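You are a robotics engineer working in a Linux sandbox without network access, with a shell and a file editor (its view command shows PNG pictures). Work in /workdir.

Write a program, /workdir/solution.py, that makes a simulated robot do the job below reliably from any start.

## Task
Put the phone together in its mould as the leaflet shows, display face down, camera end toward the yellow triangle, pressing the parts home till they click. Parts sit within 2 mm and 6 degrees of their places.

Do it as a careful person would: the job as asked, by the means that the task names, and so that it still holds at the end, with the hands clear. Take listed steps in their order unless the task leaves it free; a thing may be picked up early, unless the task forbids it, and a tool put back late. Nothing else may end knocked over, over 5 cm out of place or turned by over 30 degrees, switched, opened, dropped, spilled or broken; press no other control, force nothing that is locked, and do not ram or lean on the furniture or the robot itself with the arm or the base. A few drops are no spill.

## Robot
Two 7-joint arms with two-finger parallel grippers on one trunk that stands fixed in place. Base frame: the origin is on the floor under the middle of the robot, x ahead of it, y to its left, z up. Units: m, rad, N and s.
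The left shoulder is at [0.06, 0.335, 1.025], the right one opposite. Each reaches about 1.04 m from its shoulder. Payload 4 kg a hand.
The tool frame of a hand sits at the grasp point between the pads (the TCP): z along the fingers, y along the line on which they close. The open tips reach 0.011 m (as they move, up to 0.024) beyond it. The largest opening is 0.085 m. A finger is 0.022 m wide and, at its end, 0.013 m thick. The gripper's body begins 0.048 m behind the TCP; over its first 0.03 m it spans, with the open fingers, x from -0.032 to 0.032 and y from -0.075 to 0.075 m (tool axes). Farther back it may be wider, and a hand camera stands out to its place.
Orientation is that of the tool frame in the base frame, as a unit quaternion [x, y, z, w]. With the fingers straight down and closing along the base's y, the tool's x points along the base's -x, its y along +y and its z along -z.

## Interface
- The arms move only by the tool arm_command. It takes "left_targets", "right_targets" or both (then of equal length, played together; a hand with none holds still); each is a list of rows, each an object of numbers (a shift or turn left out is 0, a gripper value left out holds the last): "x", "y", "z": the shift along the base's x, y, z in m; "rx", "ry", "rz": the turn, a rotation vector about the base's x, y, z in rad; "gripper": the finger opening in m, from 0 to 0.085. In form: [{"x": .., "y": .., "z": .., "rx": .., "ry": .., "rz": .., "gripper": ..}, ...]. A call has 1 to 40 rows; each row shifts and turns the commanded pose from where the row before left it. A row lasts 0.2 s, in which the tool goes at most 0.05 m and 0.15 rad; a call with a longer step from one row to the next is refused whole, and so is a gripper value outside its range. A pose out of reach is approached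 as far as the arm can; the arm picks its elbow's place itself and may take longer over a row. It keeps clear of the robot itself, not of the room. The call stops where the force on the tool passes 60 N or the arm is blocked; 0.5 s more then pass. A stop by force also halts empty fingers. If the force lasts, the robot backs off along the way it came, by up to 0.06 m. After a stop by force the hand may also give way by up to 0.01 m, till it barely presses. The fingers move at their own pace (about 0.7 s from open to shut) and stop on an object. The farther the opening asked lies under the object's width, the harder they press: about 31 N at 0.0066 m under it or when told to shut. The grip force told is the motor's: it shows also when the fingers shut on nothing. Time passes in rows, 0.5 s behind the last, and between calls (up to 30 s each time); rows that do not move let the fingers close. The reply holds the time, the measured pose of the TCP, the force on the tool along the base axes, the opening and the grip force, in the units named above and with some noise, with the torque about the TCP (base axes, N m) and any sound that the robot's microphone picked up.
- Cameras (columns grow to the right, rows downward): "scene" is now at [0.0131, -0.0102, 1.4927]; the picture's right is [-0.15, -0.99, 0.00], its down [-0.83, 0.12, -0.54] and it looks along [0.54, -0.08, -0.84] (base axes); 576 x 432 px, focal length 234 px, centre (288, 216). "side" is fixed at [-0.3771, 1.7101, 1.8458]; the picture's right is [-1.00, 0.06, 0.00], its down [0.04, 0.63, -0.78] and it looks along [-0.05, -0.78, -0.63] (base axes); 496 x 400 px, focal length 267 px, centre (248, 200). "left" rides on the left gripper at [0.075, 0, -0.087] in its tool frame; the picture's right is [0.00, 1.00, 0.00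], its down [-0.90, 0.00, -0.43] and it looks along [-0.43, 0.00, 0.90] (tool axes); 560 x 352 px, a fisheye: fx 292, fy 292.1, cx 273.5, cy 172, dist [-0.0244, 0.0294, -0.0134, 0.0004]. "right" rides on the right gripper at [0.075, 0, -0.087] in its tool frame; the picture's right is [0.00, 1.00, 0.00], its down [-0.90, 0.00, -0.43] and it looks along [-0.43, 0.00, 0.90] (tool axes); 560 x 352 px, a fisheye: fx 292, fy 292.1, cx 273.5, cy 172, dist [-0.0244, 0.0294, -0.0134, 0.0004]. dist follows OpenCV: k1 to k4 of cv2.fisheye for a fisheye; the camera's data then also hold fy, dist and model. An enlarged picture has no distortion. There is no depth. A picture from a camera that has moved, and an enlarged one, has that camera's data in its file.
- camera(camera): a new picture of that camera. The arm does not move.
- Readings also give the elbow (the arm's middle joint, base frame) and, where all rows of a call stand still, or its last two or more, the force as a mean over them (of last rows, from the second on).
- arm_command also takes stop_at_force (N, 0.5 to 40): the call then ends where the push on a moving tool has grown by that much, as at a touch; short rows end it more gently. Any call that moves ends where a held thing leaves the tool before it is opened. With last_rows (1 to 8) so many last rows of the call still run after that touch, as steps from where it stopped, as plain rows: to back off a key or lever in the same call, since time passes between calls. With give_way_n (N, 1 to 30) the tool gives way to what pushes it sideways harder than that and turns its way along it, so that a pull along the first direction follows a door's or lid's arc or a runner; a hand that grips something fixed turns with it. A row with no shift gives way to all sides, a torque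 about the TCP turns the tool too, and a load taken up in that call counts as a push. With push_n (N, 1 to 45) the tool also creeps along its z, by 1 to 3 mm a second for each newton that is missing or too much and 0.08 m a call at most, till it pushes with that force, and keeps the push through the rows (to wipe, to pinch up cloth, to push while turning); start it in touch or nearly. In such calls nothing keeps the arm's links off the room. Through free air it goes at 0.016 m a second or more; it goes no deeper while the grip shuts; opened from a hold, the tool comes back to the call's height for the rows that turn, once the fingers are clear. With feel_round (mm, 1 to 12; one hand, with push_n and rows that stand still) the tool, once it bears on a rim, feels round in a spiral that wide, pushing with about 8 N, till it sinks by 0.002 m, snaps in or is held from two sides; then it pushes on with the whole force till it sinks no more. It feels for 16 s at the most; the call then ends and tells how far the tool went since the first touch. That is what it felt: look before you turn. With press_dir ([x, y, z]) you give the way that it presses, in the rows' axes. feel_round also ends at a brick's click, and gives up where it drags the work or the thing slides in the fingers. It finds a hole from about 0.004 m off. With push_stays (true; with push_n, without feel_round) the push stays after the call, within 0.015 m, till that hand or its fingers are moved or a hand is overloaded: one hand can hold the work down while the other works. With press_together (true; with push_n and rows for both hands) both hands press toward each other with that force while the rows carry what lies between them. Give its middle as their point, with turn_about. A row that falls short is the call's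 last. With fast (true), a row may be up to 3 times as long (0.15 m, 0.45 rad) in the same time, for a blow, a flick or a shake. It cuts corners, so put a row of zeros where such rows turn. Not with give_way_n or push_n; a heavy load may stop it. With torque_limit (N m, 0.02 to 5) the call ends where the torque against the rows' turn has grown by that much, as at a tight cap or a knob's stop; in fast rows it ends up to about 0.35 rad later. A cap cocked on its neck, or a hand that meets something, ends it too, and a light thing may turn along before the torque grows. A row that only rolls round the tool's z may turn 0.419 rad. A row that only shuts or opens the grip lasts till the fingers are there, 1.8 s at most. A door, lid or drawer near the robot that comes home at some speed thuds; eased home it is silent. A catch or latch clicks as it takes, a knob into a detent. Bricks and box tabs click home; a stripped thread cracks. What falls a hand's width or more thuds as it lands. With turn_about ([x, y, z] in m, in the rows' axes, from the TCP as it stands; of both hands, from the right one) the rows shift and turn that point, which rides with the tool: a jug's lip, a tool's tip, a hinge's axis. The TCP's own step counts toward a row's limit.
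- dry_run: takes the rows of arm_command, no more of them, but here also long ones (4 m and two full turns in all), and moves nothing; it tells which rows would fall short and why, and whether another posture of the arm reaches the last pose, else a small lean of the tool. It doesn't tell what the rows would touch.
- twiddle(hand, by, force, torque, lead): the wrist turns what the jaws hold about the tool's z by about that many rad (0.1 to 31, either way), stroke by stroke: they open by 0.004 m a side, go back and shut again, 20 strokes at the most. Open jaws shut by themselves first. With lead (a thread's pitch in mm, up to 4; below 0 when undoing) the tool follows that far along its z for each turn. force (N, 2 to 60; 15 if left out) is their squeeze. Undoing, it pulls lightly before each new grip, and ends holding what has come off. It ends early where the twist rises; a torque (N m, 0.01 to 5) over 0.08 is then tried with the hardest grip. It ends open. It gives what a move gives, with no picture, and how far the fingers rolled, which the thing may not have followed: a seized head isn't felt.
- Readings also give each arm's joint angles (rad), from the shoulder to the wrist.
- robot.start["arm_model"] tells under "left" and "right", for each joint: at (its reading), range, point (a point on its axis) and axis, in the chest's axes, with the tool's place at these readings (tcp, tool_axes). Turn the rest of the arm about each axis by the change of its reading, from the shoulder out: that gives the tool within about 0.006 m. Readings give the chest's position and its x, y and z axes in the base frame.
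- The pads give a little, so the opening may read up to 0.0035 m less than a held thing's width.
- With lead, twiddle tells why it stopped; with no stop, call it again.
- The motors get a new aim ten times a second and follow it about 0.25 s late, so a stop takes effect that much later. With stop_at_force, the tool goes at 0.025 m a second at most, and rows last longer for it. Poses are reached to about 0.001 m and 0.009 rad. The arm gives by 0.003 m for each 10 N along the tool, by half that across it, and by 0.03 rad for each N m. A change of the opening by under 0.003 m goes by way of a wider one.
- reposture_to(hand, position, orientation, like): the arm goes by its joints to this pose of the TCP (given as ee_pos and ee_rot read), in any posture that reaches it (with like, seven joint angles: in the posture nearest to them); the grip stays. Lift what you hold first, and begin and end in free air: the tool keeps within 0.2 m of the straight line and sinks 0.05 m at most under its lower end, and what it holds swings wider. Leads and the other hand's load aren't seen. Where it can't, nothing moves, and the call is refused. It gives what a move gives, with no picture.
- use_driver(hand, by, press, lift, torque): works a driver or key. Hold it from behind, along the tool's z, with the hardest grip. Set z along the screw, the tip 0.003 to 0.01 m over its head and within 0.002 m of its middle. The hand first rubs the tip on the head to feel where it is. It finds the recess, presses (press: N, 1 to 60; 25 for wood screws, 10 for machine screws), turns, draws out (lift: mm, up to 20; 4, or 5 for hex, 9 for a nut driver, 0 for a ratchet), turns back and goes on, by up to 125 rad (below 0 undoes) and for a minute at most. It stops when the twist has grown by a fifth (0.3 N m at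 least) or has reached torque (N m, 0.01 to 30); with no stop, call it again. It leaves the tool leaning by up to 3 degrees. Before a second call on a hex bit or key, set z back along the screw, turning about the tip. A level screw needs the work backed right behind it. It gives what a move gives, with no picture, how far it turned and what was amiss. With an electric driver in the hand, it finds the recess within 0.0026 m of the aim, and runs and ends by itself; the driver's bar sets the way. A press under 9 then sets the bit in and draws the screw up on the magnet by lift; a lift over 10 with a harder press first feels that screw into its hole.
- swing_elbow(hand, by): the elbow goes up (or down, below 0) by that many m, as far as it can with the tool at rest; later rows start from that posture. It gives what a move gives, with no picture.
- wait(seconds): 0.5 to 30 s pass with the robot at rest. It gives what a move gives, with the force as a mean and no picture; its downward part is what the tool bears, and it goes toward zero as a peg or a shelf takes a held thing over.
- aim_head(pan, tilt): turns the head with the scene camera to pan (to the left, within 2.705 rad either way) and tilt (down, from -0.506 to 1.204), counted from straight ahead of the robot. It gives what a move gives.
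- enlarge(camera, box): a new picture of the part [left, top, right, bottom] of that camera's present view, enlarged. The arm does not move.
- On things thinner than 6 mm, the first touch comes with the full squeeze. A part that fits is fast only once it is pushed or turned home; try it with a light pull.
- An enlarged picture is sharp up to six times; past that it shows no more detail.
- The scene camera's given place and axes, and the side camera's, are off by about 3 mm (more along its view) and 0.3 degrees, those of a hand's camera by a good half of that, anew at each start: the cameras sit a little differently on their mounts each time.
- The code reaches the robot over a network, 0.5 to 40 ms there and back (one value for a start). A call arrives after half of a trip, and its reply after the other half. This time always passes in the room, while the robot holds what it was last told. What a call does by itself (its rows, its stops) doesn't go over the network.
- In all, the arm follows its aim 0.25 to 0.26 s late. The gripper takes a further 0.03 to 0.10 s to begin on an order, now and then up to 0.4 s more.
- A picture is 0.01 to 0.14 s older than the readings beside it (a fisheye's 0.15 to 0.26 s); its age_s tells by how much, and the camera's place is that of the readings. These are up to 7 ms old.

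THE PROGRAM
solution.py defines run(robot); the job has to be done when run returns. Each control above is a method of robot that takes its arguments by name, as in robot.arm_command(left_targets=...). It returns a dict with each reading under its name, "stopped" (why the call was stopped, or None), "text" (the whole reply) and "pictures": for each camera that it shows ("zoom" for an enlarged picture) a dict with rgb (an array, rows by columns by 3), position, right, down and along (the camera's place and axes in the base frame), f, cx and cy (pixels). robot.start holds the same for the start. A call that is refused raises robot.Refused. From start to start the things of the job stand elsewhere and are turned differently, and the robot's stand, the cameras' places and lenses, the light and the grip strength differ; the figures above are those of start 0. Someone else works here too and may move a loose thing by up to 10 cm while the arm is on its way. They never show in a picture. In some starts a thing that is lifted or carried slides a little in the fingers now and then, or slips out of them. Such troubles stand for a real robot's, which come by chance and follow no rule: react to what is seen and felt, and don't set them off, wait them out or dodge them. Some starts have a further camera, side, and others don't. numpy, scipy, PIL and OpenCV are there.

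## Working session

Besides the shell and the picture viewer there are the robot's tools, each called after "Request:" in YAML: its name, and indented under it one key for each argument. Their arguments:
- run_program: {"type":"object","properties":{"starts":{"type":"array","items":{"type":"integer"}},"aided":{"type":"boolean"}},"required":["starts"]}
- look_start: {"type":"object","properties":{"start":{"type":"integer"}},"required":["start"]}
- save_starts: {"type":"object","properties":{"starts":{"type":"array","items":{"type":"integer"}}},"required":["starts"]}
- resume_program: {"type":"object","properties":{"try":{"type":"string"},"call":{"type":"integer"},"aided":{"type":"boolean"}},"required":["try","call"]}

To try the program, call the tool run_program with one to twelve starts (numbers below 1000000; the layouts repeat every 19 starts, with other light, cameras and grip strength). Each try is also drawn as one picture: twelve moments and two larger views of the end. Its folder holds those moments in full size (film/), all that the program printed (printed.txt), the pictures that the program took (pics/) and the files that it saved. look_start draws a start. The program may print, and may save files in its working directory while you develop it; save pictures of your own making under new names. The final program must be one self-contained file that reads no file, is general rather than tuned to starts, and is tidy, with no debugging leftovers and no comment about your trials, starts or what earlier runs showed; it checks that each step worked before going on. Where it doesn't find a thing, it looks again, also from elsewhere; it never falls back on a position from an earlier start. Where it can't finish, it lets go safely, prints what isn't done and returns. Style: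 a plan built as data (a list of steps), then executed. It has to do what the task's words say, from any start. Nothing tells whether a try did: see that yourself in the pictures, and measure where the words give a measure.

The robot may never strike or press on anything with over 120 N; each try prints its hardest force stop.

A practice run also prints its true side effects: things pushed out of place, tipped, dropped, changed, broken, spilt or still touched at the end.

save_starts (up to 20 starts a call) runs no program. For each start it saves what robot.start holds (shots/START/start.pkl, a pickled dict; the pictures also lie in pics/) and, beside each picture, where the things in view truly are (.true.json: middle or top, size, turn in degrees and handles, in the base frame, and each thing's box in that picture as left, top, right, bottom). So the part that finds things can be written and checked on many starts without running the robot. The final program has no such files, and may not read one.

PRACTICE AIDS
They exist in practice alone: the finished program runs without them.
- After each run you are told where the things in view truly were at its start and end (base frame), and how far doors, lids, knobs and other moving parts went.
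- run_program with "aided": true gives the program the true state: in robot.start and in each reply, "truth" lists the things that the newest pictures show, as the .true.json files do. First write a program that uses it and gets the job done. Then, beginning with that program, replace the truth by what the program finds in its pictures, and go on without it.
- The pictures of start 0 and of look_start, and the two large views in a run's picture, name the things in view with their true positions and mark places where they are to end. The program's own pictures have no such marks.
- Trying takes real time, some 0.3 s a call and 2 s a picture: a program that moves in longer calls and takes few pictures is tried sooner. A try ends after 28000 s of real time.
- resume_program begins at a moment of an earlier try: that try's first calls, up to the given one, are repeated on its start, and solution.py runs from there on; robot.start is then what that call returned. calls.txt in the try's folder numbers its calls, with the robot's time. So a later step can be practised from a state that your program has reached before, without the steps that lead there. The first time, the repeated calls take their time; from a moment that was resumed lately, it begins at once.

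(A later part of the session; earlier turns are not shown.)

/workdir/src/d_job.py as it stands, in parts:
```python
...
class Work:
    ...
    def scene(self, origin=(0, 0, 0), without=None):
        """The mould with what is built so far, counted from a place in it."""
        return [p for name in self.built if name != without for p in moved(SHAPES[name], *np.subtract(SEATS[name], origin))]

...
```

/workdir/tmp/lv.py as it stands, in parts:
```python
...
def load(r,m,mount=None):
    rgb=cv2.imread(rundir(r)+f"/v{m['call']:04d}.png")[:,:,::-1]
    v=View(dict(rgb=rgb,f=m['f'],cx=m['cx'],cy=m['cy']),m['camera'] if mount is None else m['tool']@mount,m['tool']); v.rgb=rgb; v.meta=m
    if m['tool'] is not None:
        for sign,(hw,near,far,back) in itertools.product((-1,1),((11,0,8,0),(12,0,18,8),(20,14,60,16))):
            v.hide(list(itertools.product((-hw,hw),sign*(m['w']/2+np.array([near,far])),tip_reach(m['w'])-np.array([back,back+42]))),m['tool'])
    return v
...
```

```bash
cd /workdir && cat src/b_vision.py; cat src/dev.py; cat tmp/lg.py tmp/ov.py
```

```text
# ------------------------------------------------------------------ seeing

Fit = namedtuple("Fit", "pose support")
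Edges = namedtuple("Edges", "points tangents contrast")
TONES = np.array([[1 / 3, 1 / 3, 1 / 3], [0.9, 0, -0.9], [-0.6, 1.2, -0.6]], np.float32)


def tones(rgb):
    """Brightness and two hues on a log scale, where a change of light only adds a constant."""
    return np.log(np.asarray(rgb, np.float32) + 25) @ TONES.T


def fill(canvas, pixels, value):
    corners = np.round(np.clip(pixels, -1e5, 1e5) * 16).astype(np.int32)
    cv2.fillConvexPoly(canvas, cv2.convexHull(corners), value, cv2.LINE_8, 4)


def at_height(points, z):
    return np.column_stack([points, np.full(len(points), z)])


def paint(shape, project, size):
    """Draw a shape seen from above, layer by layer. Gives a picture of face numbers and the faces' tones."""
    faces = np.zeros(size, np.int32)
    levels = sorted({z for p in shape for z in (p.low, p.high)})
    for low, high in zip(levels, levels[1:]):
        layer = [(k, p, project(at_height(p.outline, high))) for k, p in enumerate(shape) if p.low <= low < p.high]
        for k, p, top in layer:
            fill(faces, np.vstack([project(at_height(p.outline, low)), top]), 2 * k + 1)
        for k, p, top in layer:
            if p.high == high:
                fill(faces, top, 2 * k + 2)
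    colours = [(0, 0, 0)] + [np.multiply(p.colour, shading) for p in shape for shading in (0.6, 1)]
    return faces, tones(colours)


class View:
    """An enlarged picture with the pose of its camera, and the pixels that the fingers hide."""

    def __init__(self, picture, camera, tool=None):
        self.image = tones(picture["rgb"])
        self.f, self.centre = picture["f"], np.array([picture["cx"], picture["cy"]])
        self.camera, self.tool = camera, tool
        self.hidden = np.zeros(self.image.shape[:2], np.uint8)
        self.cache = {}

    def pixels(self, seen):
        return self.f * seen[..., :2] / np.maximum(seen[..., 2:], 1) + self.centre

    def project(self, points, frame=np.eye(4)):
        return self.pixels(carry(inverse(self.camera) @ frame, points))

    def scale(self, frame):
        """Pixels to the millimetre at a frame's origin."""
        return self.f / max(carry(inverse(self.camera), frame[:3, 3])[2], 1)

    def hide(self, points, frame):
        fill(self.hidden, self.project(points, frame), 1)

    def read(self, layer, pixels, blend=cv2.INTER_LINEAR, outside=0):
        grid = pixels.reshape(len(pixels), -1, 2).astype(np.float32)
        values = cv2.remap(layer, grid, None, blend, borderMode=cv2.BORDER_CONSTANT, borderValue=(outside,) * 4)
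        return values.reshape(pixels.shape[:-1] + layer.shape[2:])

    def shows(self, pixels):
        return self.read(self.hidden, pixels, cv2.INTER_NEAREST, outside=1) == 0

    def steps(self, pixels, normals, contrast, blur):
        """How strong an edge of the expected direction and contrast is at these pixels (last axis: edge)."""
        blur = round(max(float(blur), 1.0), 1)
        if blur not in self.cache:
            soft = cv2.GaussianBlur(self.image, (0, 0), blur) * (blur * 2.5 / 8)
            self.cache[blur] = [cv2.Sobel(soft, cv2.CV_32F, *order) for order in ((1, 0), (0, 1))]
        du, dv = (self.read(layer, pixels) for layer in self.cache[blur])
        nu, nv = normals[:, :1].astype(np.float32), normals[:, 1:].astype(np.float32)
        across, along = du * nu + dv * nv, dv * nu - du * nv
        signed = np.einsum("...k,...k->...", across, contrast.astype(np.float32))
        strength = np.where(contrast.any(1), signed, 0.6 * np.linalg.norm(across, axis=-1))
        return strength - 0.4 * np.linalg.norm(along, axis=-1)


def edge_pixels(view, edges, seen):
    """Where edges fall in a picture when their shape stands at `seen` in the camera's frame, and their normals."""
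    pixels = view.pixels(carry(seen, edges.points))
    run = view.pixels(carry(seen, edges.points + 0.1 * edges.tangents)) - pixels
    run /= np.maximum(np.linalg.norm(run, axis=1, keepdims=True), 1e-9)
    return pixels, run[:, ::-1] * (-1, 1)


def visible_edges(view, shape, frame, around=()):
    """Sample the edges of a shape that the view should show. `around` hides some and backs others."""
    spacing = np.clip(radius_of(shape) / 30, 0.45, 1.6)
    scene = list(shape) + list(around)
    faces, colours = paint(scene, lambda points: view.project(points, frame), view.hidden.shape)
    samples = []
    for k, prism in enumerate(shape):
        sides = np.roll(prism.outline, -1, 0) - prism.outline
        lengths = np.hypot(*sides.T)
        ends, count = np.cumsum(lengths), max(int(lengths.sum() / spacing), 8) * prism.sharp
        for run in (np.arange(count) + 0.5) * ends[-1] / max(count, 1):
            n = np.searchsorted(ends, run)
            point = prism.outline[n] + sides[n] * (1 + (run - ends[n]) / lengths[n])
            samples += [(*point, z, *sides[n] / lengths[n], 0, k, z == prism.high) for z in (prism.low, prism.high)]
    samples = np.array(samples)
    edges, owner, top = Edges(samples[:, :3], samples[:, 3:6], None), samples[:, 6], samples[:, 7] > 0
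    pixels, normals = edge_pixels(view, edges, inverse(view.camera) @ frame)
    inner, outer = (view.read(faces.astype(np.float32), pixels + side * normals, cv2.INTER_NEAREST).astype(int)
                    for side in (-2, 2))
    owned = np.where(top, inner == 2 * owner + 2, (inner == 2 * owner + 1) | (inner == 2 * owner + 2))
    eye = carry(inverse(frame), view.camera[:3, 3]) - edges.points
    facing = np.cross(eye, edges.tangents)[:, 2] > 0
    step = colours[outer] - colours[inner]
    size = np.linalg.norm(step, axis=1)
    known = np.array([False] + [p.colour != MIRROR for p in scene for _ in range(2)])
    known = known[inner] & known[outer]
    keep = (owned & (top | facing) & ((outer == 0) | (size > 0.25) | (top & ~known)) & (outer != inner)
            & view.shows(pixels - 4 * normals) & view.shows(pixels + 4 * normals))
    contrast = step / np.maximum(size, 1e-6)[:, None] * known[:, None]
    return Edges(edges.points[keep], edges.tangents[keep], contrast[keep])


def shaken(frame, vector, radius):
    """Move a frame in its own axes; turns are given as the travel at that radius."""
    return frame @ rigid(vector[:3], np.divide(vector[3:], radius))


def sweep(views, shape, frame, spans, around=(), grain=0.4):
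    """Try all poses within `spans` (three shifts, three turns) of a frame for the one whose edges show best."""
    edges = [visible_edges(view, shape, frame, around) for view in views]
    thinning = 1 + sum(len(e.points) for e in edges) // 240
    seeing = [(view, Edges(*(column[::thinning] for column in e))) for view, e in zip(views, edges) if len(e.points) >= 12]
    grids = [np.linspace(-span, span, 1 + 2 * int(np.ceil(span / step - 0.01))) for span, step in zip(spans, np.repeat((grain, 1.75 * grain), 3))]
    shifts, radius = np.array(list(itertools.product(*grids[:3]))), radius_of(shape)
    best, toll = (-np.inf, frame), 1.2 / grain / max(sum(len(sample.points) for _, sample in seeing), 12)
    for turn in itertools.product(*grids[3:]):
        scores = -toll * (np.linalg.norm(shifts, axis=1) + np.linalg.norm(turn))
        for view, sample in seeing:
            start = inverse(view.camera) @ frame
            seen = shaken(start, (0, 0, 0, *turn), radius)
            pixels = view.pixels(carry(seen, sample.points) + (shifts @ start[:3, :3].T)[:, None])
            steps = view.steps(pixels, edge_pixels(view, sample, seen)[1], sample.contrast, 0.75 * grain * view.scale(frame))
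            scores = scores + np.tanh(steps / 0.3).clip(-0.3).mean(1) / len(seeing)
        if scores.max() > best[0]:
            best = (scores.max(), shaken(frame, (*shifts[scores.argmax()], *turn), radius))
    return best[1]


def match_edges(view, edges, seen, reach):
    """For each edge sample, the pixel of the best edge within reach, its normal and how far to trust it."""
    scale = view.f / seen[2, 3]
    pixels, normals = edge_pixels(view, edges, seen)
    span = max(reach * scale, 2.0)
    ladder = np.linspace(-span, span, 21)
    steps = view.steps(pixels + ladder[:, None, None] * normals, normals, edges.contrast, 0.12 * scale)
    middle = steps[1:-1]
    peaks = np.where((middle >= steps[:-2]) & (middle > steps[2:]), middle, 0)
    rung = (np.tanh(peaks / 0.6) * (1 - 0.5 * (ladder[1:-1, None] / span) ** 2)).argmax(0)
    column = np.arange(len(pixels))
    before, peak, after = (steps[rung + k, column] for k in range(3))
    fraction = np.clip(0.5 * (before - after) / np.minimum(before - 2 * peak + after, -1e-6), -0.5, 0.5)
    offset = ladder[rung + 1] + fraction * (ladder[1] - ladder[0])
    trust = np.clip((peaks[rung, column] - 0.04) / 0.2, 0, 1) * np.where(edges.contrast.any(1), 1, 0.6)
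    return pixels + offset[:, None] * normals, normals / scale, trust


def align(views, edges, seen_at, slack, reaches=(1.0, 0.7, 0.5, 0.4)):
    """Find the numbers for which seen_at(numbers), a shape's pose in each camera, lays its edges on the pictures'.

    `slack` is how far each number is expected to lie from zero. Gives them and the share of edges that agree.
    """
    numbers, slack = np.zeros(len(slack)), np.maximum(slack, 1e-4)
    if sum(len(e.points) for e in edges) < 12:
        return numbers, 0.0
    pairs = [k for k, e in enumerate(edges) if len(e.points)]
    for reach in reaches:
        seen = seen_at(numbers)
        matches = [match_edges(views[k], edges[k], seen[k], reach) for k in pairs]
        trust = np.concatenate([match[2] for match in matches])

        def misses(values):
            frames = seen_at(values)
            return np.concatenate([((views[k].pixels(carry(frames[k], edges[k].points)) - found) * normals).sum(1)
                                   for k, (found, normals, _) in zip(pairs, matches)])

        now = misses(numbers)
        slopes = np.column_stack([(misses(numbers + nudge) - now) / 1e-3 for nudge in 1e-3 * np.eye(len(numbers))])
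        change = np.zeros(len(numbers))
        for _ in range(5):
            weights = trust / (1 + ((now + slopes @ change) / (0.35 * reach)) ** 2) / 0.35 ** 2
            change = np.linalg.solve(slopes.T * weights @ slopes + np.diag(slack ** -2.0),
                                     -slopes.T @ (weights * now) - numbers / slack ** 2)
        numbers = numbers + change
    agree = (np.abs(misses(numbers)) < 0.3) & (trust > 0.15)
    return numbers, agree.mean()


def refine(views, shape, frame, slack, around=()):
    """Fit a shape's pose to one view or more, starting within a millimetre of it."""
    radius = radius_of(shape)
    edges = [visible_edges(view, shape, frame, around) for view in views]
    to_cameras = [inverse(view.camera) for view in views]
    numbers, support = align(views, edges, lambda v: [c @ shaken(frame, v, radius) for c in to_cameras], slack)
    return Fit(shaken(frame, numbers, radius), support)


def candidates(view, shape, centre, span, yaws, ground=MAT, count=1):
    """Search a level square round `centre` for a shape on a plain ground. Gives (score, pose), best first."""
    radius, top = radius_of(shape), height_of(shape)
    pitch = max(np.sqrt(radius) / 4.5, 1 / view.scale(pose(*centre)))
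    rim = int(round(np.clip(radius / 3, 3, 6) / pitch))
    half = int(np.ceil((radius + top) / pitch)) + rim + 1
    ticks = np.arange(-int(span / pitch) - half, int(span / pitch) + half + 1) * pitch
    plane = np.stack(np.broadcast_arrays(ticks[None] + centre[0], ticks[:, None] + centre[1], centre[2] + top), -1)
    pixels = view.project(plane)
    soft = cv2.GaussianBlur(view.image, (0, 0), 0.5 * pitch * view.scale(pose(*centre)))
    emphasis = np.array([0.7, 1, 1], np.float32)
    shown = view.shows(pixels)
    image = np.where(shown[..., None], view.read(soft, pixels), tones(ground)) * emphasis
    power = (image ** 2).sum(-1)
    sight = np.add(centre, (0, 0, top)) - view.camera[:3, 3]
    best = np.full((len(ticks) - 2 * half,) * 2, -np.inf)
    best_yaw = np.zeros(best.shape)
    for yaw in yaws:
        def project(points):
            turned = carry(pose(yaw=yaw), points)
            return (turned[:, :2] + (top - turned[:, 2:]) * sight[:2] / sight[2]) * (2 / pitch) + 2 * half + 0.5

        faces, colours = paint(shape, project, (4 * half + 2,) * 2)
        colours[0] = tones(ground)
        template = cv2.GaussianBlur(cv2.resize(colours[faces], None, fx=0.5, fy=0.5, interpolation=cv2.INTER_AREA),
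                                    (0, 0), 0.6) * emphasis
        mask = cv2.dilate((faces[::2, ::2] > 0).astype(np.float32), cv2.getStructuringElement(cv2.MORPH_ELLIPSE, (2 * rim + 1,) * 2))
        mask /= mask.sum()
        template -= np.tensordot(mask, template, 2)
        variance = (mask * (template ** 2).sum(-1)).sum()
        means = [cv2.matchTemplate(np.ascontiguousarray(image[..., k]), mask, cv2.TM_CCORR) for k in range(3)]
        spread = cv2.matchTemplate(power, mask, cv2.TM_CCORR) - sum(mean ** 2 for mean in means)
        score = 2 * cv2.matchTemplate(image, template * mask[..., None], cv2.TM_CCORR) / (variance + spread.clip(0))
        best_yaw[score > best] = yaw
        best = np.maximum(best, score)
    found = []
    for _ in range(count):
        row, column = np.unravel_index(best.argmax(), best.shape)
        found.append((float(best[row, column]), pose(*plane[row + half, column + half, :2], centre[2], best_yaw[row, column])))
        cv2.circle(best, (int(column), int(row)), int(radius / pitch), -np.inf, -1)
    return found


def yaw_range(shape, middle, span):
    step = min(2.2 / radius_of(shape), np.radians(12))
    return middle + np.linspace(-span, span, 1 + 2 * int(np.ceil(span / step)))




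# ================= development hooks =================
import pickle, time, os, traceback
np.set_printoptions(precision=2, suppress=True, linewidth=200)
TAIL = 14
DEV = dict(n=0, calls=0, step='', views=[], work=None, truth=None, curve=[])
def _overlay(v, shape, frame, around=(), size=420):
    im = np.ascontiguousarray(v.rgb[:, :, ::-1]).copy(); e = visible_edges(v, shape, frame, around)
    im[v.hidden > 0] = im[v.hidden > 0] * 0.8 + (0, 0, 30)
    k = size / im.shape[0]; im = cv2.resize(im, None, fx=k, fy=k, interpolation=cv2.INTER_AREA)
    if len(e.points):
        seen = inverse(v.camera) @ frame; px, n = edge_pixels(v, e, seen); f, nn, tr = match_edges(v, e, seen, 0.4)
        for p, q, n_, t, cc in zip(px, f, nn, tr, e.contrast):
            ok = abs((p - q) @ n_) < 0.3 and t > 0.15; u = (p + 0.5) * k - 0.5
            cv2.circle(im, (int(u[0] * 16), int(u[1] * 16)), 8, ((0, 255, 0) if cc.any() else (255, 255, 0)) if ok else (0, 0, 255), -1, cv2.LINE_AA, 4)
    return np.ascontiguousarray(im[::-1, ::-1][:size, :size])
_vinit = View.__init__
def _v(self, picture, camera, tool=None):
    _vinit(self, picture, camera, tool); self.rgb = picture['rgb']; self.call = DEV['calls']
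    DEV['views'].append(dict(call=self.call, step=DEV['step'], f=self.f, cx=picture['cx'], cy=picture['cy'], camera=camera, tool=tool,
                             w=DEV['work'].hand.opening, hand=DEV['work'].hand.name, fits=[]))
    self.meta = DEV['views'][-1]; cv2.imwrite(f'v{self.call:04d}.png', self.rgb[:, :, ::-1])
View.__init__ = _v
_refine = refine
def refine(views, shape, frame, slack, around=()):
    fit = _refine(views, shape, frame, slack, around)
    name = next((n for n, s in SHAPES.items() if s is shape), 'phone'); who = traceback.extract_stack()[-2].name
    views[-1].meta['fits'].append((who, name, frame, fit.pose, fit.support))
    im = _overlay(views[-1], shape, fit.pose, around); DEV['n'] += 1
    cv2.putText(im, f"{DEV['n']} c{views[-1].call} {who} {name} {fit.support:.2f}", (3, 14), 0, 0.5, (255, 255, 255), 1, cv2.LINE_AA)
    cv2.imwrite(f"ov{DEV['n']:03d}.jpg", im)
    w = DEV['work']; ref = w.moulds.get(w.hand.name, np.eye(4)); d = inverse(ref) @ fit.pose; m = inverse(frame) @ fit.pose
    print(f"    ov{DEV['n']} {who} {name} s={fit.support:.2f} at {d[:3,3]} deg {np.degrees(turn_of(d))} moved {m[:3,3]}")
    return fit
_locate = locate
def locate(*a, **k):
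    r = _locate(*a, **k); print(f'      score {r[0]:.2f}'); return r
def _where(h):
    w = DEV['work']; ref = w.moulds.get(w.hand.name, np.eye(4))
    return f"tips {carry(inverse(ref), h.tips)} w={h.opening:.1f} gf={h.reading('finger_force')} F={h.reading('ft_force')}"
def _wrap(cls, name, after):
    f = getattr(cls, name)
    def g(self, *a, **k):
        c = DEV['calls']; r = f(self, *a, **k); print(f"  [{DEV['calls']}] {name}({DEV['calls']-c}):", after(self, r, *a, **k)); return r
    setattr(cls, name, g)
Hand._settle = Hand.settle
_wrap(Hand, 'settle', lambda s, r, t, *a, **k: f'{r:.1f} miss {s.miss(t)[0]} {np.round(s.miss(t)[1]*1000)} ' + _where(s))
_wrap(Hand, 'bear', lambda s, r, *a, **k: f'clicks {s.clicks} ' + ' '.join(DEV['curve']) + (DEV['curve'].clear() or ' ') + _where(s))
_wrap(Hand, 'grip', lambda s, r, *a, **k: _where(s))
_wrap(Work, 'measure_mould', lambda s, r, *a: f'{r[:3,3]} {np.degrees(yaw_of(r)):.2f} mount {(inverse(MOUNT)@s.hand.mount)[:3,3]} {turn_of(inverse(MOUNT)@s.hand.mount)*1000}')
_wrap(Work, 'examine', lambda s, r, *a, **k: f'LIES {r[:3,3]} deg {np.degrees(turn_of(r))}')
_wrap(Work, 'press', lambda s, r, *a, **k: f'PROUD {r:.2f}')
_wrap(Work, 'centre', lambda s, r, *a, **k: 'CENTRED')
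_wrap(Hand, 'drag', lambda s, r, *a, **k: _where(s))
_wrap(Work, 'drop_of', lambda s, r, *a: f'{r:.2f}')
_lay = Work.lay
OFFSETS = {}
def _l(self, step):
    off = OFFSETS.pop(step.part, None)
    return _lay(self, step if off is None else step._replace(seat=tuple(np.add(step.seat, (*off, 0)))))
Work.lay = _l
_likeliest = likeliest
_cands = candidates
def candidates(*a, **k):
    r = _cands(*a, **k); DEV.setdefault('sc', []).extend((round(s, 2), tuple(int(v) for v in carry(inverse(DEV['work'].moulds.get(DEV['work'].hand.name, np.eye(4))), f[:3, 3])[:2])) for s, f in r); return r
def likeliest(*a, **k):
    DEV['sc'] = []; t = time.time(); r = _likeliest(*a, **k); print('    likeliest', sorted(DEV['sc'], reverse=True)[:5], f'{time.time()-t:.0f}s'); return r
_tri = triangulate
def triangulate(*a):
    r = _tri(*a); print(f"      tri z {r[0][2,3]-DEV['work'].mould[2,3]:.1f} gap {r[1]:.1f}"); return r
class Spy:
    def __init__(s, r): s._r = r; s.start = r.start; s.Refused = r.Refused
    def __getattr__(s, n):
        f = getattr(s._r, n)
        def g(**k):
            DEV['calls'] += 1; r = f(**k)
            if r.get('truth'): DEV['truth'] = r['truth']
            extra = [t[:110] for t in r['text'].split('\n') if t and not t.startswith(('time_s', 'left', 'right', 'chest', 'head '))]
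            if extra and n != 'enlarge': print(f"  [{DEV['calls']}] {n}", extra)
            if n == 'arm_command' and traceback.extract_stack()[-3].name in ('bear', 'rub'):
                h = DEV['work'].hand; h.readings = r; DEV['curve'].append(f"{h.tips[2]-DEV['work'].moulds.get(h.name, pose(z=757.85))[2,3]:.1f}/{h.push:.0f}")
            return r
        return g
_init = Work.__init__
def _i(self, robot):
    DEV['work'] = self; _init(self, robot)
Work.__init__ = _i
_install = Work.install
def _dump(w):
    return dict(calls=DEV['calls'], moulds=w.moulds, grains=w.grains, play=w.play, hand=w.hand.name, mounts=[h.mount for h in w.hands],
                overviews=[(h.name, p, v.rgb, v.f, v.centre, v.camera, v.tool, v.hidden) for h, p, v in sum(w.overviews.values(), [])])
def _inst(self, step):
    k = PLAN.index(step)
    if k < FIRST: self.built.append(step.part); self.play.setdefault(step.part, np.eye(4)); return
    if k > LAST: return
    DEV['step'] = step.part; t = time.time(); c = DEV['calls']
    print(f"== {k} {step.part} (call {DEV['calls']})"); pickle.dump(_dump(self), open(f'state{k}.pkl', 'wb'))
    if step.part == 'back' and globals().get('SURVEY'):
        for hd, ln, y, d in ((0, .5, 35, 150), (1, .6, 38, 150), (-0.5, .8, 38, 160), (2, .6, 38, 160), (0, .5, -45, 150), (1, .6, -45, 150), (-0.5, .8, -45, 160), (2, .6, -45, 160)):
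            h = self.hand; h.travel(aimed(carry(self.mould, (0, y, 5)), yaw_of(self.mould) + hd * h.side * np.pi / 2, ln, d), self.level + 10, 85)
            h.look(carry(self.mould, outline(-32, 32, y - 28, y + 28) @ np.eye(2, 3) + (0, 0, 5))); print('  SURVEY', DEV['calls'])
    try: return _install(self, step)
    finally:
        print('  TRUTH', [(t['name'], t['centre'], t['yaw'], t['tilt'], t['foot_top_z']) for t in DEV['truth'] or [] if step.part in t['name']])
        print(f"== done {step.part} calls {DEV['calls']-c} real {time.time()-t:.0f}s"); pickle.dump(DEV['views'], open('views.pkl', 'wb'))
        pickle.dump(_dump(self), open(f'state{k+1}.pkl', 'wb'))
Work.install = _inst
if RESUME:
    def _prep(self):
        s = pickle.load(open(RESUME + f'/state{FIRST}.pkl', 'rb')); by = {h.name: h for h in self.hands}
        self.moulds, self.grains, self.play, self.hand = s['moulds'], s['grains'], s['play'], by[s['hand']]; DEV['calls'] = s['calls']
        for h, m in zip(self.hands, s['mounts']): h.mount = m
        for n, p, rgb, f, c, cam, tool, hid in s['overviews']:
            v = View(dict(rgb=rgb, f=f, cx=c[0], cy=c[1]), cam, tool); v.hidden = hid; self.overviews.setdefault(n, []).append((by[n], p, v))
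    Work.prepare = _prep
    _hinit = Hand.__init__
    def _hi(self, robot, name):
        if 'left' not in robot.start.get('pictures', {}) or 'right' not in robot.start['pictures']:
            robot.start['pictures'] = pickle.load(open('/workdir/shots/0/start.pkl', 'rb'))['pictures']
        _hinit(self, robot, name)
    Hand.__init__ = _hi
_run = run
def run(robot):
    import sys, io
    out = sys.stdout; sys.stdout = open('log.txt', 'w', buffering=1)
    try: _run(Spy(robot))
    except Exception: traceback.print_exc(file=sys.stdout)
    finally:
        sys.stdout.close(); sys.stdout = out; pickle.dump(DEV['views'], open('views.pkl', 'wb'))
        L = open('log.txt').read().split('\n')
        print('\n'.join([l[:150] for l in L if l and not l.startswith((' ', '=='))][-TAIL:] + [l for l in L if l.startswith('==')][-1:]))
import sys,re,glob
# lg.py RUN [first_step last_step] [keys regex]
d=sorted(glob.glob(f'/workdir/runs/{sys.argv[1].zfill(3)}*'))
a,b=(int(sys.argv[2]),int(sys.argv[3])) if len(sys.argv)>3 else (-1,99)
keys=sys.argv[4] if len(sys.argv)>4 else r'^\S|heard|bear|LIES|drop_of|stopped|rub'
for dd in d:
    print('#',dd); k=-1
    for l in open(dd+'/log.txt'):
        m=re.match(r'== (\d+) ',l)
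        if m: k=int(m.group(1))
        if a<=k<=b and re.search(keys,l):
            l=re.sub(r' F=.*','',l.rstrip()); l=re.sub(r'deg \[ ?-?0\. +-?0\. ','d[',l); l=re.sub(r' +',' ',l); l=l.replace('arm_command ','').replace('; the commanded pose is now the measured one','')
            if 'bear' in l: l=re.sub(r' w=.*','',l)
            print(l[:190])
import sys,cv2,glob,numpy as np
d=glob.glob(f'/workdir/runs/{int(sys.argv[1]):03d}_*')[0]; ids=[]
for a in sys.argv[2:]:
    ids+=list(range(int(a.split('-')[0]),int(a.split('-')[-1])+1))
ims=[cv2.imread(f'{d}/ov{i:03d}.jpg') for i in ids]; ims=[i for i in ims if i is not None]
n=min(4,len(ims))
while len(ims)%n: ims.append(ims[0]*0)
cv2.imwrite('/workdir/tmp/m.png',np.vstack([np.hstack(ims[i:i+n]) for i in range(0,len(ims),n)]))
```

```bash
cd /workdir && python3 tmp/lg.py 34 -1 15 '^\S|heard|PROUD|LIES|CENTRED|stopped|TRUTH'
```

```text
# /workdir/runs/034_start1
 [10] ['stopped in row 22 (left hand): the force on the tool changed by as much as was asked; the commanded pose now l']
 [53] ['stopped in row 23 (right hand): the force on the tool changed by as much as was asked; the commanded pose now ']
== 0 display (call 87)
 [137] press(12): PROUD 0.08
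 [142] examine(5): LIES [ 0.09 0.96 -0.02] deg [-0.24 0.01 -0.14]
 TRUTH [('cleaned display', [0.555, -0.015, 0.759], -90.0, 0, [0.758, 0.76])]
== done display calls 55 real 96s
== 1 middle frame (call 142)
 [198] ['heard: snap']
 [200] press(10): PROUD 0.09
 [204] examine(4): LIES [-0.22 -0.19 0.03] deg [ 0.19 0.03 -0. ]
 TRUTH [('middle frame', [0.555, -0.015, 0.762], -90.0, 0, [0.76, 0.764])]
== done middle frame calls 62 real 106s
== 2 selfie camera (call 204)
 [270] press(10): PROUD 1.18
 [276] examine(6): LIES [-0.22 -1.43 1.89] deg [-10.48 1.38 -2.24]
 [291] centre(15): CENTRED
 [307] press(16): PROUD -0.07
 [310] examine(3): LIES [ 0.1 -0.31 0. ] deg [ 0.51 -0.02 0.29]
 TRUTH [('selfie camera', [0.611, -0.03, 0.764], -90.0, 0, [0.762, 0.766])]
== done selfie camera calls 106 real 146s
== 3 earpiece (call 310)
 [362] press(12): PROUD -0.36
 [365] examine(3): LIES [-0.14 -0.38 0. ] deg [-0.04 -0.43 -0.29]
 TRUTH [('earpiece', [0.611, -0.015, 0.764], -90.0, 0, [0.762, 0.766])]
== done earpiece calls 55 real 71s
== 4 main board (call 365)
 [479] ['heard: snap']
 [482] press(10): PROUD 0.06
 [486] examine(4): LIES [ 0.03 0.18 -0. ] deg [-0.01 -0.01 0.54]
 TRUTH [('main board', [0.592, -0.015, 0.763], -90.0, 0, [0.762, 0.764])]
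== done main board calls 121 real 208s
== 5 wide camera (call 486)
 [532] ['heard: snap']
 [535] press(10): PROUD -0.07
 [538] examine(3): LIES [ 0.03 -0.16 0. ] deg [ 0.2 -0.04 -0.04]
 TRUTH [('wide camera', [0.594, -0.011, 0.765], -90.0, 0, [0.763, 0.767])]
== done wide camera calls 52 real 96s
== 6 main camera (call 538)
 [580] ['heard: snap']
 [582] press(13): PROUD 0.11
 [585] examine(3): LIES [-0.02 -0.05 0. ] deg [-0.04 0.24 0.46]
 TRUTH [('main camera', [0.594, 0.003, 0.765], -89.0, 0, [0.763, 0.767])]
== done main camera calls 47 real 78s
== 7 board cover (call 585)
 [639] ['heard: snap']
 [642] press(9): PROUD 0.15
 [645] examine(3): LIES [-0.3 0.22 -0. ] deg [-0.03 -0.47 0.28]
 TRUTH [('board cover', [0.595, -0.03, 0.766], -90.0, 0, [0.764, 0.767])]
== done board cover calls 60 real 103s
== 8 vibration motor (call 645)
 [696] press(11): PROUD 0.99
 [702] examine(6): LIES [-0.73 -0.88 1.94] deg [-1. 12.67 0.12]
 [728] centre(26): CENTRED
 [739] press(11): PROUD -0.50
 [742] examine(3): LIES [ 0.34 -0.25 -0. ] deg [-0.26 0.11 -0.08]
 TRUTH [('vibration motor', [0.511, -0.037, 0.764], -104.0, 0, [0.762, 0.766])]
== done vibration motor calls 97 real 149s
== 9 charging board (call 742)
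 [791] ['heard: snap']
 [794] press(16): PROUD -0.14
 [797] examine(3): LIES [-0.03 -0.33 0. ] deg [ 0.08 0.06 -1.18]
 TRUTH [('charging board', [0.505, -0.022, 0.764], -91.0, 0, [0.762, 0.766])]
== done charging board calls 55 real 110s
== 10 loudspeaker (call 797)
 [845] ['heard: snap']
 [847] press(10): PROUD -0.17
 [850] examine(3): LIES [ 0.17 -0.13 0. ] deg [-0.05 0.33 -0.8 ]
 TRUTH [('loudspeaker', [0.505, -0.003, 0.764], -91.0, 0, [0.762, 0.767])]
== done loudspeaker calls 53 real 77s
== 11 port cover (call 850)
 [903] ['heard: snap']
 [905] press(9): PROUD -0.27
 [908] examine(3): LIES [0.14 0.16 0. ] deg [-0.02 -0.03 1.38]
 TRUTH [('port cover', [0.5, -0.022, 0.765], -90.0, 0, [0.763, 0.767])]
== done port cover calls 58 real 105s
== 12 battery (call 908)
 [956] ['heard: snap']
 [959] press(10): PROUD -0.05
 [962] examine(3): LIES [ 0.04 -0.1 0. ] deg [ 0.21 -0.01 0.12]
 TRUTH [('small battery', [0.547, -0.015, 0.764], -90.0, 0, [0.762, 0.766])]
== done battery calls 54 real 103s
== 13 link cable (call 962)
link cable: the arm does not reach there
link cable: the arm does not reach there
link cable: the arm does not reach there
link cable: the arm does not reach there
link cable: its edges do not fit the pictures
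link cable: the arm does not reach there
link cable: the views of it do not agree
link cable: its edges do not fit the pictures
link cable: the views of it do not agree
link cable: its edges do not fit the pictures
link cable: it is not where it was seen
 TRUTH [('link cable', [0.697, 0.081, 0.755], -93.0, 0, [0.753, 0.756])]
== done link cable calls 96 real 619s
Stopped: the link cable was not found.
Not put in: link cable, back, lens cover
# /workdir/runs/034_start2
 [10] ['stopped in row 23 (left hand): the force on the tool changed by as much as was asked; the commanded pose now l']
 [52] ['stopped in row 23 (right hand): the force on the tool changed by as much as was asked; the commanded pose now ']
== 0 display (call 87)
 [135] press(11): PROUD 0.09
 [140] examine(5): LIES [ 0.29 0.72 -0.01] deg [-0.26 -0.01 0.01]
 TRUTH [('cleaned display', [0.555, -0.016, 0.759], -90.0, 0, [0.758, 0.76])]
== done display calls 53 real 89s
== 1 middle frame (call 140)
 [186] ['heard: snap']
 [187] press(10): PROUD -0.31
 [191] examine(4): LIES [-0.1 0.01 0.02] deg [0.08 0.06 0.06]
 TRUTH [('middle frame', [0.555, -0.015, 0.762], -90.0, 0, [0.76, 0.764])]
== done middle frame calls 51 real 82s
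== 2 selfie camera (call 191)
 [235] press(14): PROUD -0.19
 [238] examine(3): LIES [-0.04 -0.35 0. ] deg [ 0.38 -0.04 0.39]
 TRUTH [('selfie camera', [0.61, -0.029, 0.764], -90.0, 0, [0.762, 0.766])]
== done selfie camera calls 47 real 79s
== 3 earpiece (call 238)
 [288] press(10): PROUD 1.66
 [294] examine(6): LIES [-0.88 -0.03 1.16] deg [0.85 6.59 0.1 ]
 [305] centre(11): CENTRED
 [317] press(12): PROUD -0.23
 [320] examine(3): LIES [ 0.35 -0.35 0. ] deg [-0.04 -0.14 -0.42]
 TRUTH [('earpiece', [0.61, -0.015, 0.764], -90.0, 0, [0.762, 0.766])]
== done earpiece calls 82 real 111s
== 4 main board (call 320)
 [360] ['heard: snap']
 [362] press(11): PROUD -0.05
 [366] examine(4): LIES [ 0.03 0.1 -0. ] deg [-0.05 -0.02 0.46]
 TRUTH [('main board', [0.592, -0.015, 0.763], -90.0, 0, [0.762, 0.764])]
== done main board calls 46 real 65s
== 5 wide camera (call 366)
 [416] ['heard: snap']
 [418] press(9): PROUD 0.27
 [421] examine(3): LIES [ 0.06 -0.19 0. ] deg [ 0.24 -0. -0.45]
 TRUTH [('wide camera', [0.594, -0.01, 0.765], -90.0, 0, [0.763, 0.767])]
== done wide camera calls 55 real 87s
== 6 main camera (call 421)
 [456] ['heard: snap']
 [458] press(10): PROUD -0.05
 [461] examine(3): LIES [-0.03 -0.11 0. ] deg [-0.1 0.27 0.39]
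 TRUTH [('main camera', [0.593, 0.004, 0.765], -89.0, 0, [0.763, 0.767])]
== done main camera calls 40 real 77s
== 7 board cover (call 461)
 [504] ['heard: snap']
 [506] press(10): PROUD -0.05
 [509] examine(3): LIES [-0.23 0.19 -0. ] deg [-0.02 -0.39 -0.06]
 TRUTH [('board cover', [0.595, -0.03, 0.766], -90.0, 0, [0.764, 0.767])]
== done board cover calls 48 real 88s
== 8 vibration motor (call 509)
 [563] press(15): PROUD -0.59
 [566] examine(3): LIES [ 0.43 -0.06 -0. ] deg [-0.34 0.14 0.05]
 TRUTH [('vibration motor', [0.511, -0.038, 0.764], -83.0, 0, [0.762, 0.766])]
== done vibration motor calls 57 real 95s
== 9 charging board (call 566)
 [614] ['heard: snap']
 [616] press(11): PROUD -0.04
 [619] examine(3): LIES [ 0.01 -0.36 0. ] deg [0.11 0.02 0.1 ]
 TRUTH [('charging board', [0.504, -0.023, 0.764], -90.0, 0, [0.762, 0.766])]
== done charging board calls 53 real 96s
== 10 loudspeaker (call 619)
 [665] ['heard: snap']
 [666] press(8): PROUD 0.13
 [669] examine(3): LIES [ 0.12 -0.14 0. ] deg [0.02 0.49 0.07]
 TRUTH [('loudspeaker', [0.505, -0.003, 0.764], -90.0, 0, [0.762, 0.767])]
== done loudspeaker calls 50 real 84s
== 11 port cover (call 669)
 [705] ['heard: snap']
 [706] press(9): PROUD 0.05
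 [709] examine(3): LIES [ 0.1 0.2 -0. ] deg [0.01 0. 0.11]
 TRUTH [('port cover', [0.5, -0.022, 0.765], -90.0, 0, [0.763, 0.767])]
== done port cover calls 40 real 76s
== 12 battery (call 709)
 [755] ['heard: snap']
 [757] press(10): PROUD -0.12
 [760] examine(3): LIES [ 0.05 -0.12 -0. ] deg [0.14 0. 0.09]
 TRUTH [('small battery', [0.547, -0.015, 0.764], -90.0, 0, [0.762, 0.766])]
== done battery calls 51 real 103s
== 13 link cable (call 760)
 [807] ['heard: snap']
 [810] press(10): PROUD -0.85
 [813] examine(3): LIES [ 0.29 -0.1 -0. ] deg [-0.02 0. 0.01]
 TRUTH [('link cable', [0.547, -0.025, 0.765], -90.0, 0, [0.764, 0.767])]
== done link cable calls 53 real 82s
== 14 back (call 813)
 [862] ['heard: snap']
 [863] press(10): PROUD 0.24
 [866] examine(3): LIES [ 0.08 0.09 -0. ] deg [-0.06 -0.01 0.09]
 TRUTH [('phone back', [0.555, -0.015, 0.765], -90.0, 0, [0.762, 0.769])]
== done back calls 53 real 97s
== 15 lens cover (call 866)
 [908] ['heard: snap']
 [910] press(10): PROUD -0.36
 [913] examine(3): LIES [ 0.25 -0.1 -0. ] deg [-0.01 0.18 0.09]
 TRUTH [('lens cover', [0.594, -0.003, 0.77], -90.0, 0, [0.768, 0.771])]
== done lens cover calls 47 real 79s
The phone is put together.
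```

```bash
cd /workdir && awk '/== 13 link/{f=1} f' runs/034_start1/log.txt | cut -c1-220 | head -70
```

```text
== 13 link cable (call 962)
    likeliest [(0.83, (-97, 142)), (0.61, (-209, -12)), (0.44, (201, -65)), (0.39, (188, 155))] 3s
link cable: the arm does not reach there
    likeliest [(0.81, (-94, 142)), (0.79, (-95, 142)), (0.78, (-95, 142)), (0.71, (-94, 142)), (0.58, (-91, 142))] 6s
link cable: the arm does not reach there
link cable: the arm does not reach there
    likeliest [(0.81, (-94, 142)), (0.8, (-95, 142)), (0.79, (-95, 142)), (0.71, (-94, 142)), (0.6, (-13, 56))] 24s
link cable: the arm does not reach there
    ov213 locate link cable s=0.17 at [-14.36  57.02  -5.  ] deg [  0.     0.   -24.92] moved [-0.1   0.19  0.  ]
      score 0.60
    ov214 locate link cable s=0.13 at [-14.37  58.5   -5.  ] deg [  0.     0.   -28.11] moved [-0.48 -0.14 -0.  ]
      score 0.62
      tri z -4.0 gap 1.4
    ov215 inspect link cable s=0.11 at [-14.28  58.4   -4.76] deg [  0.    0.  -27.5] moved [ 0.08  0.49 -0.8 ]
    ov216 inspect link cable s=0.13 at [-14.42  56.37  -4.45] deg [  2.57  -0.66 -25.58] moved [-0.1   0.03 -0.07]
link cable: its edges do not fit the pictures
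    likeliest [(0.83, (-97, 142)), (0.82, (-97, 142)), (0.81, (-94, 141)), (0.79, (-97, 142)), (0.78, (-94, 141))] 152s
link cable: the arm does not reach there
    ov217 locate link cable s=0.11 at [-205.74   64.65   -5.  ] deg [ 0.   -0.   88.36] moved [-0.   -0.03 -0.  ]
      score 0.56
    ov218 locate link cable s=0.00 at [-189.29   81.07   -5.  ] deg [ 0.   -0.   79.77] moved [0. 0. 0.]
      score 0.54
      tri z -73.0 gap 0.7
link cable: the views of it do not agree
    ov219 locate link cable s=0.13 at [17.18 56.56 -5.  ] deg [ 0.   -0.   29.52] moved [ 0.14 -0.38  0.  ]
      score 0.60
    ov220 locate link cable s=0.14 at [14.64 58.43 -5.  ] deg [ 0.   -0.   29.57] moved [ 0.01  0.06 -0.  ]
      score 0.67
      tri z 0.5 gap 1.0
    ov221 locate link cable s=0.13 at [15.04 54.83  0.52] deg [ 0.   -0.   28.56] moved [-0.06  0.29  0.  ]
      score 0.60
    ov222 locate link cable s=0.10 at [14.76 54.51  0.52] deg [ 0.   -0.   28.53] moved [ 0.   -0.15 -0.  ]
      score 0.66
      tri z 0.9 gap 0.4
    ov223 inspect link cable s=0.12 at [15.02 54.15  1.07] deg [ 0.   -0.   28.66] moved [ 0.06 -0.24  0.17]
    ov224 inspect link cable s=0.12 at [16.17 53.88 -0.48] deg [-0.12  0.   28.74] moved [-0.07 -0.02 -0.38]
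link cable: its edges do not fit the pictures
    likeliest [(0.63, (110, -120)), (0.6, (15, 58)), (0.59, (151, -24)), (0.58, (99, -13)), (0.58, (-21, 63))] 142s
    ov225 locate link cable s=0.21 at [ 109.78 -102.14   -5.  ] deg [ 0.   -0.   95.93] moved [0.02 0.11 0.  ]
      score 0.53
    ov226 locate link cable s=0.08 at [ 114.53 -111.66   -5.  ] deg [ 0.   -0.   87.74] moved [-0.29 -0.26  0.  ]
      score 0.52
      tri z -25.8 gap 7.3
link cable: the views of it do not agree
    ov227 locate link cable s=0.14 at [17.26 56.65 -5.  ] deg [ 0.  -0.  29.5] moved [-0.23 -0.26  0.  ]
      score 0.63
    ov228 locate link cable s=0.11 at [13.51 58.1  -5.  ] deg [ 0.   -0.   29.18] moved [-0.06 -0.12 -0.  ]
      score 0.69
      tri z 2.2 gap 0.3
    ov229 locate link cable s=0.13 at [15.68 53.1   2.16] deg [ 0.   -0.   29.36] moved [-0.01 -0.18  0.  ]
      score 0.63
    ov230 locate link cable s=0.11 at [16.31 53.04  2.16] deg [ 0.   -0.   29.16] moved [0.12 0.03 0.  ]
      score 0.66
      tri z 0.9 gap 0.1
    ov231 inspect link cable s=0.11 at [16.05 53.75  0.95] deg [ 0.   -0.   29.48] moved [0.09 0.06 0.04]
    ov232 inspect link cable s=0.12 at [16.08 53.78  0.8 ] deg [-0.22 -0.13 29.43] moved [ 0.14  0.08 -0.11]
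link cable: its edges do not fit the pictures
    ov233 locate link cable s=0.00 at [150.1 -42.4  -5. ] deg [   0.      0.   -167.79] moved [ 0.05 -0.02 -0.  ]
      score 0.13
link cable: it is not where it was seen
  TRUTH [('link cable', [0.697, 0.081, 0.755], -93.0, 0, [0.753, 0.756])]
== done link cable calls 96 real 619s
Stopped: the link cable was not found.
Not put in: link cable, back, lens cover
```

```bash
cd /workdir && ls shots | tr '\n' ' '; ls shots/1 shots/1/pics; python3 - <<'E'
import pickle,json,glob,numpy as np
s=pickle.load(open('shots/1/start.pkl','rb'))
print(s.keys())
am=s['arm_model']
print(json.dumps(am['left'])[:1500])
t=json.load(open(glob.glob('shots/1/pics/*scene.true.json')[0]))
print(type(t)); 
for e in (t if isinstance(t,list) else t.get('things',t)): print(e)
E
```

```text
0 1 10 11 12 13 14 15 16 17 18 2 3 4 5 6 7 8 9 shots/1:
pics
start.pkl

shots/1/pics:
000_left.json
000_left.png
000_left.true.json
000_right.json
000_right.png
000_right.true.json
000_scene.json
000_scene.png
000_scene.true.json
000_side.json
000_side.png
000_side.true.json
dict_keys(['stopped', 'text', 'time_s', 'left_ee_pos', 'left_ee_rot', 'left_ft_force', 'left_torque', 'left_grip_width', 'left_finger_force', 'left_joint angles', 'left_elbow', 'right_ee_pos', 'right_ee_rot', 'right_ft_force', 'right_torque', 'right_grip_width', 'right_finger_force', 'right_joint angles', 'right_elbow', 'chest position', 'chest axes', 'head pan, tilt', 'pictures', 'arm_model'])
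{"at": [-0.0665, 0.29199, -0.67021, 1.45019, 0.18082, 1.46189, 2.5391], "range": [[-3.05433, 3.05433], [-2.19911, 2.19911], [-3.05433, 3.05433], [0.03491, 2.53073], [-3.05433, 3.05433], [-2.04204, 2.04204], [-3.05433, 3.05433]], "point": [[0.06, 0.33, -0.1284], [0.0596, 0.3354, 0.0], [0.1196, 0.3457, 0.2015], [0.1766, 0.3445, 0.4041], [0.3438, 0.2218, 0.3826], [0.4305, 0.162, 0.3711], [0.4304, 0.1619, 0.2036]], "axis": [[0.0, 0.0, -1.0], [-0.0664, 0.9978, 0.0], [0.2872, 0.0191, 0.9577], [0.5415, 0.8215, -0.1788], [0.8189, -0.5635, -0.1087], [0.5669, 0.8238, 0.0], [0.0, 0.0, -1.0]], "slides": [false, false, false, false, false, false, false], "tcp": [0.4304, 0.1619, 0.0616], "tool_axes": [[-1.0, 0.0002, 0.0], [0.0002, 1.0, 0.0], [0.0, 0.0, -1.0]]}
<class 'dict'>
{'name': 'cleaned display', 'centre': [0.519, 0.181, 0.754], 'size': [0.06, 0.128, 0.002], 'yaw': -93.0, 'tilt': 0, 'foot_top_z': [0.753, 0.755], 'box': [244, 209, 266, 238]}
{'name': 'earpiece', 'centre': [0.47, -0.229, 0.755], 'size': [0.015, 0.01, 0.004], 'yaw': -84.0, 'tilt': 0, 'foot_top_z': [0.753, 0.757]}
{'name': 'selfie camera', 'centre': [0.518, -0.224, 0.755], 'size': [0.01, 0.01, 0.005], 'yaw': -84.0, 'tilt': 0, 'foot_top_z': [0.753, 0.758]}
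{'name': 'vibration motor', 'centre': [0.566, -0.219, 0.755], 'size': [0.009, 0.009, 0.004], 'yaw': -84.0, 'tilt': 0, 'foot_top_z': [0.753, 0.757]}
{'name': 'middle frame', 'centre': [0.514, 0.092, 0.755], 'size': [0.06, 0.128, 0.003], 'yaw': -93.0, 'tilt': 0, 'foot_top_z': [0.753, 0.756], 'box': [268, 212, 289, 241]}
{'name': 'main board', 'centre': [0.629, 0.175, 0.754], 'size': [0.054, 0.025, 0.002], 'yaw': -93.0, 'tilt': 0, 'foot_top_z': [0.753, 0.755], 'box': [255, 198, 269, 204]}
{'name': 'board cover', 'centre': [0.623, 0.085, 0.754], 'size': [0.023, 0.016, 0.003], 'yaw': -93.0, 'tilt': 0, 'foot_top_z': [0.753, 0.756]}
{'name': 'small battery', 'centre': [0.703, 0.171, 0.755], 'size': [0.044, 0.06, 0.005], 'yaw': -93.0, 'tilt': 0, 'foot_top_z': [0.753, 0.757], 'box': [259, 182, 272, 194]}
{'name': 'link cable', 'centre': [0.697, 0.081, 0.755], 'size': [0.011, 0.075, 0.003], 'yaw': -93.0, 'tilt': 0, 'foot_top_z': [0.753, 0.756], 'box': [284, 184, 289, 197]}
{'name': 'phone back', 'centre': [0.505, -0.135, 0.756], 'size': [0.06, 0.128, 0.007], 'yaw': -84.0, 'tilt': 0, 'foot_top_z': [0.753, 0.76], 'box': [328, 218, 349, 248]}
{'name': 'charging board', 'centre': [0.622, -0.109, 0.755], 'size': [0.017, 0.022, 0.004], 'yaw': -84.0, 'tilt': 0, 'foot_top_z': [0.753, 0.757]}
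{'name': 'main camera', 'centre': [0.629, -0.167, 0.755], 'size': [0.013, 0.013, 0.005], 'yaw': -84.0, 'tilt': 0, 'foot_top_z': [0.753, 0.758]}
{'name': 'wide camera', 'centre': [0.635, -0.224, 0.755], 'size': [0.01, 0.01, 0.004], 'yaw': -84.0, 'tilt': 0, 'foot_top_z': [0.753, 0.757]}
{'name': 'loudspeaker', 'centre': [0.686, -0.102, 0.755], 'size': [0.018, 0.022, 0.005], 'yaw': -84.0, 'tilt': 0, 'foot_top_z': [0.753, 0.758]}
{'name': 'port cover', 'centre': [0.692, -0.16, 0.755], 'size': [0.016, 0.013, 0.004], 'yaw': -84.0, 'tilt': 0, 'foot_top_z': [0.753, 0.757]}
{'name': 'lens cover', 'centre': [0.698, -0.218, 0.754], 'size': [0.031, 0.018, 0.003], 'yaw': -84.0, 'tilt': 0, 'foot_top_z': [0.753, 0.756]}
```

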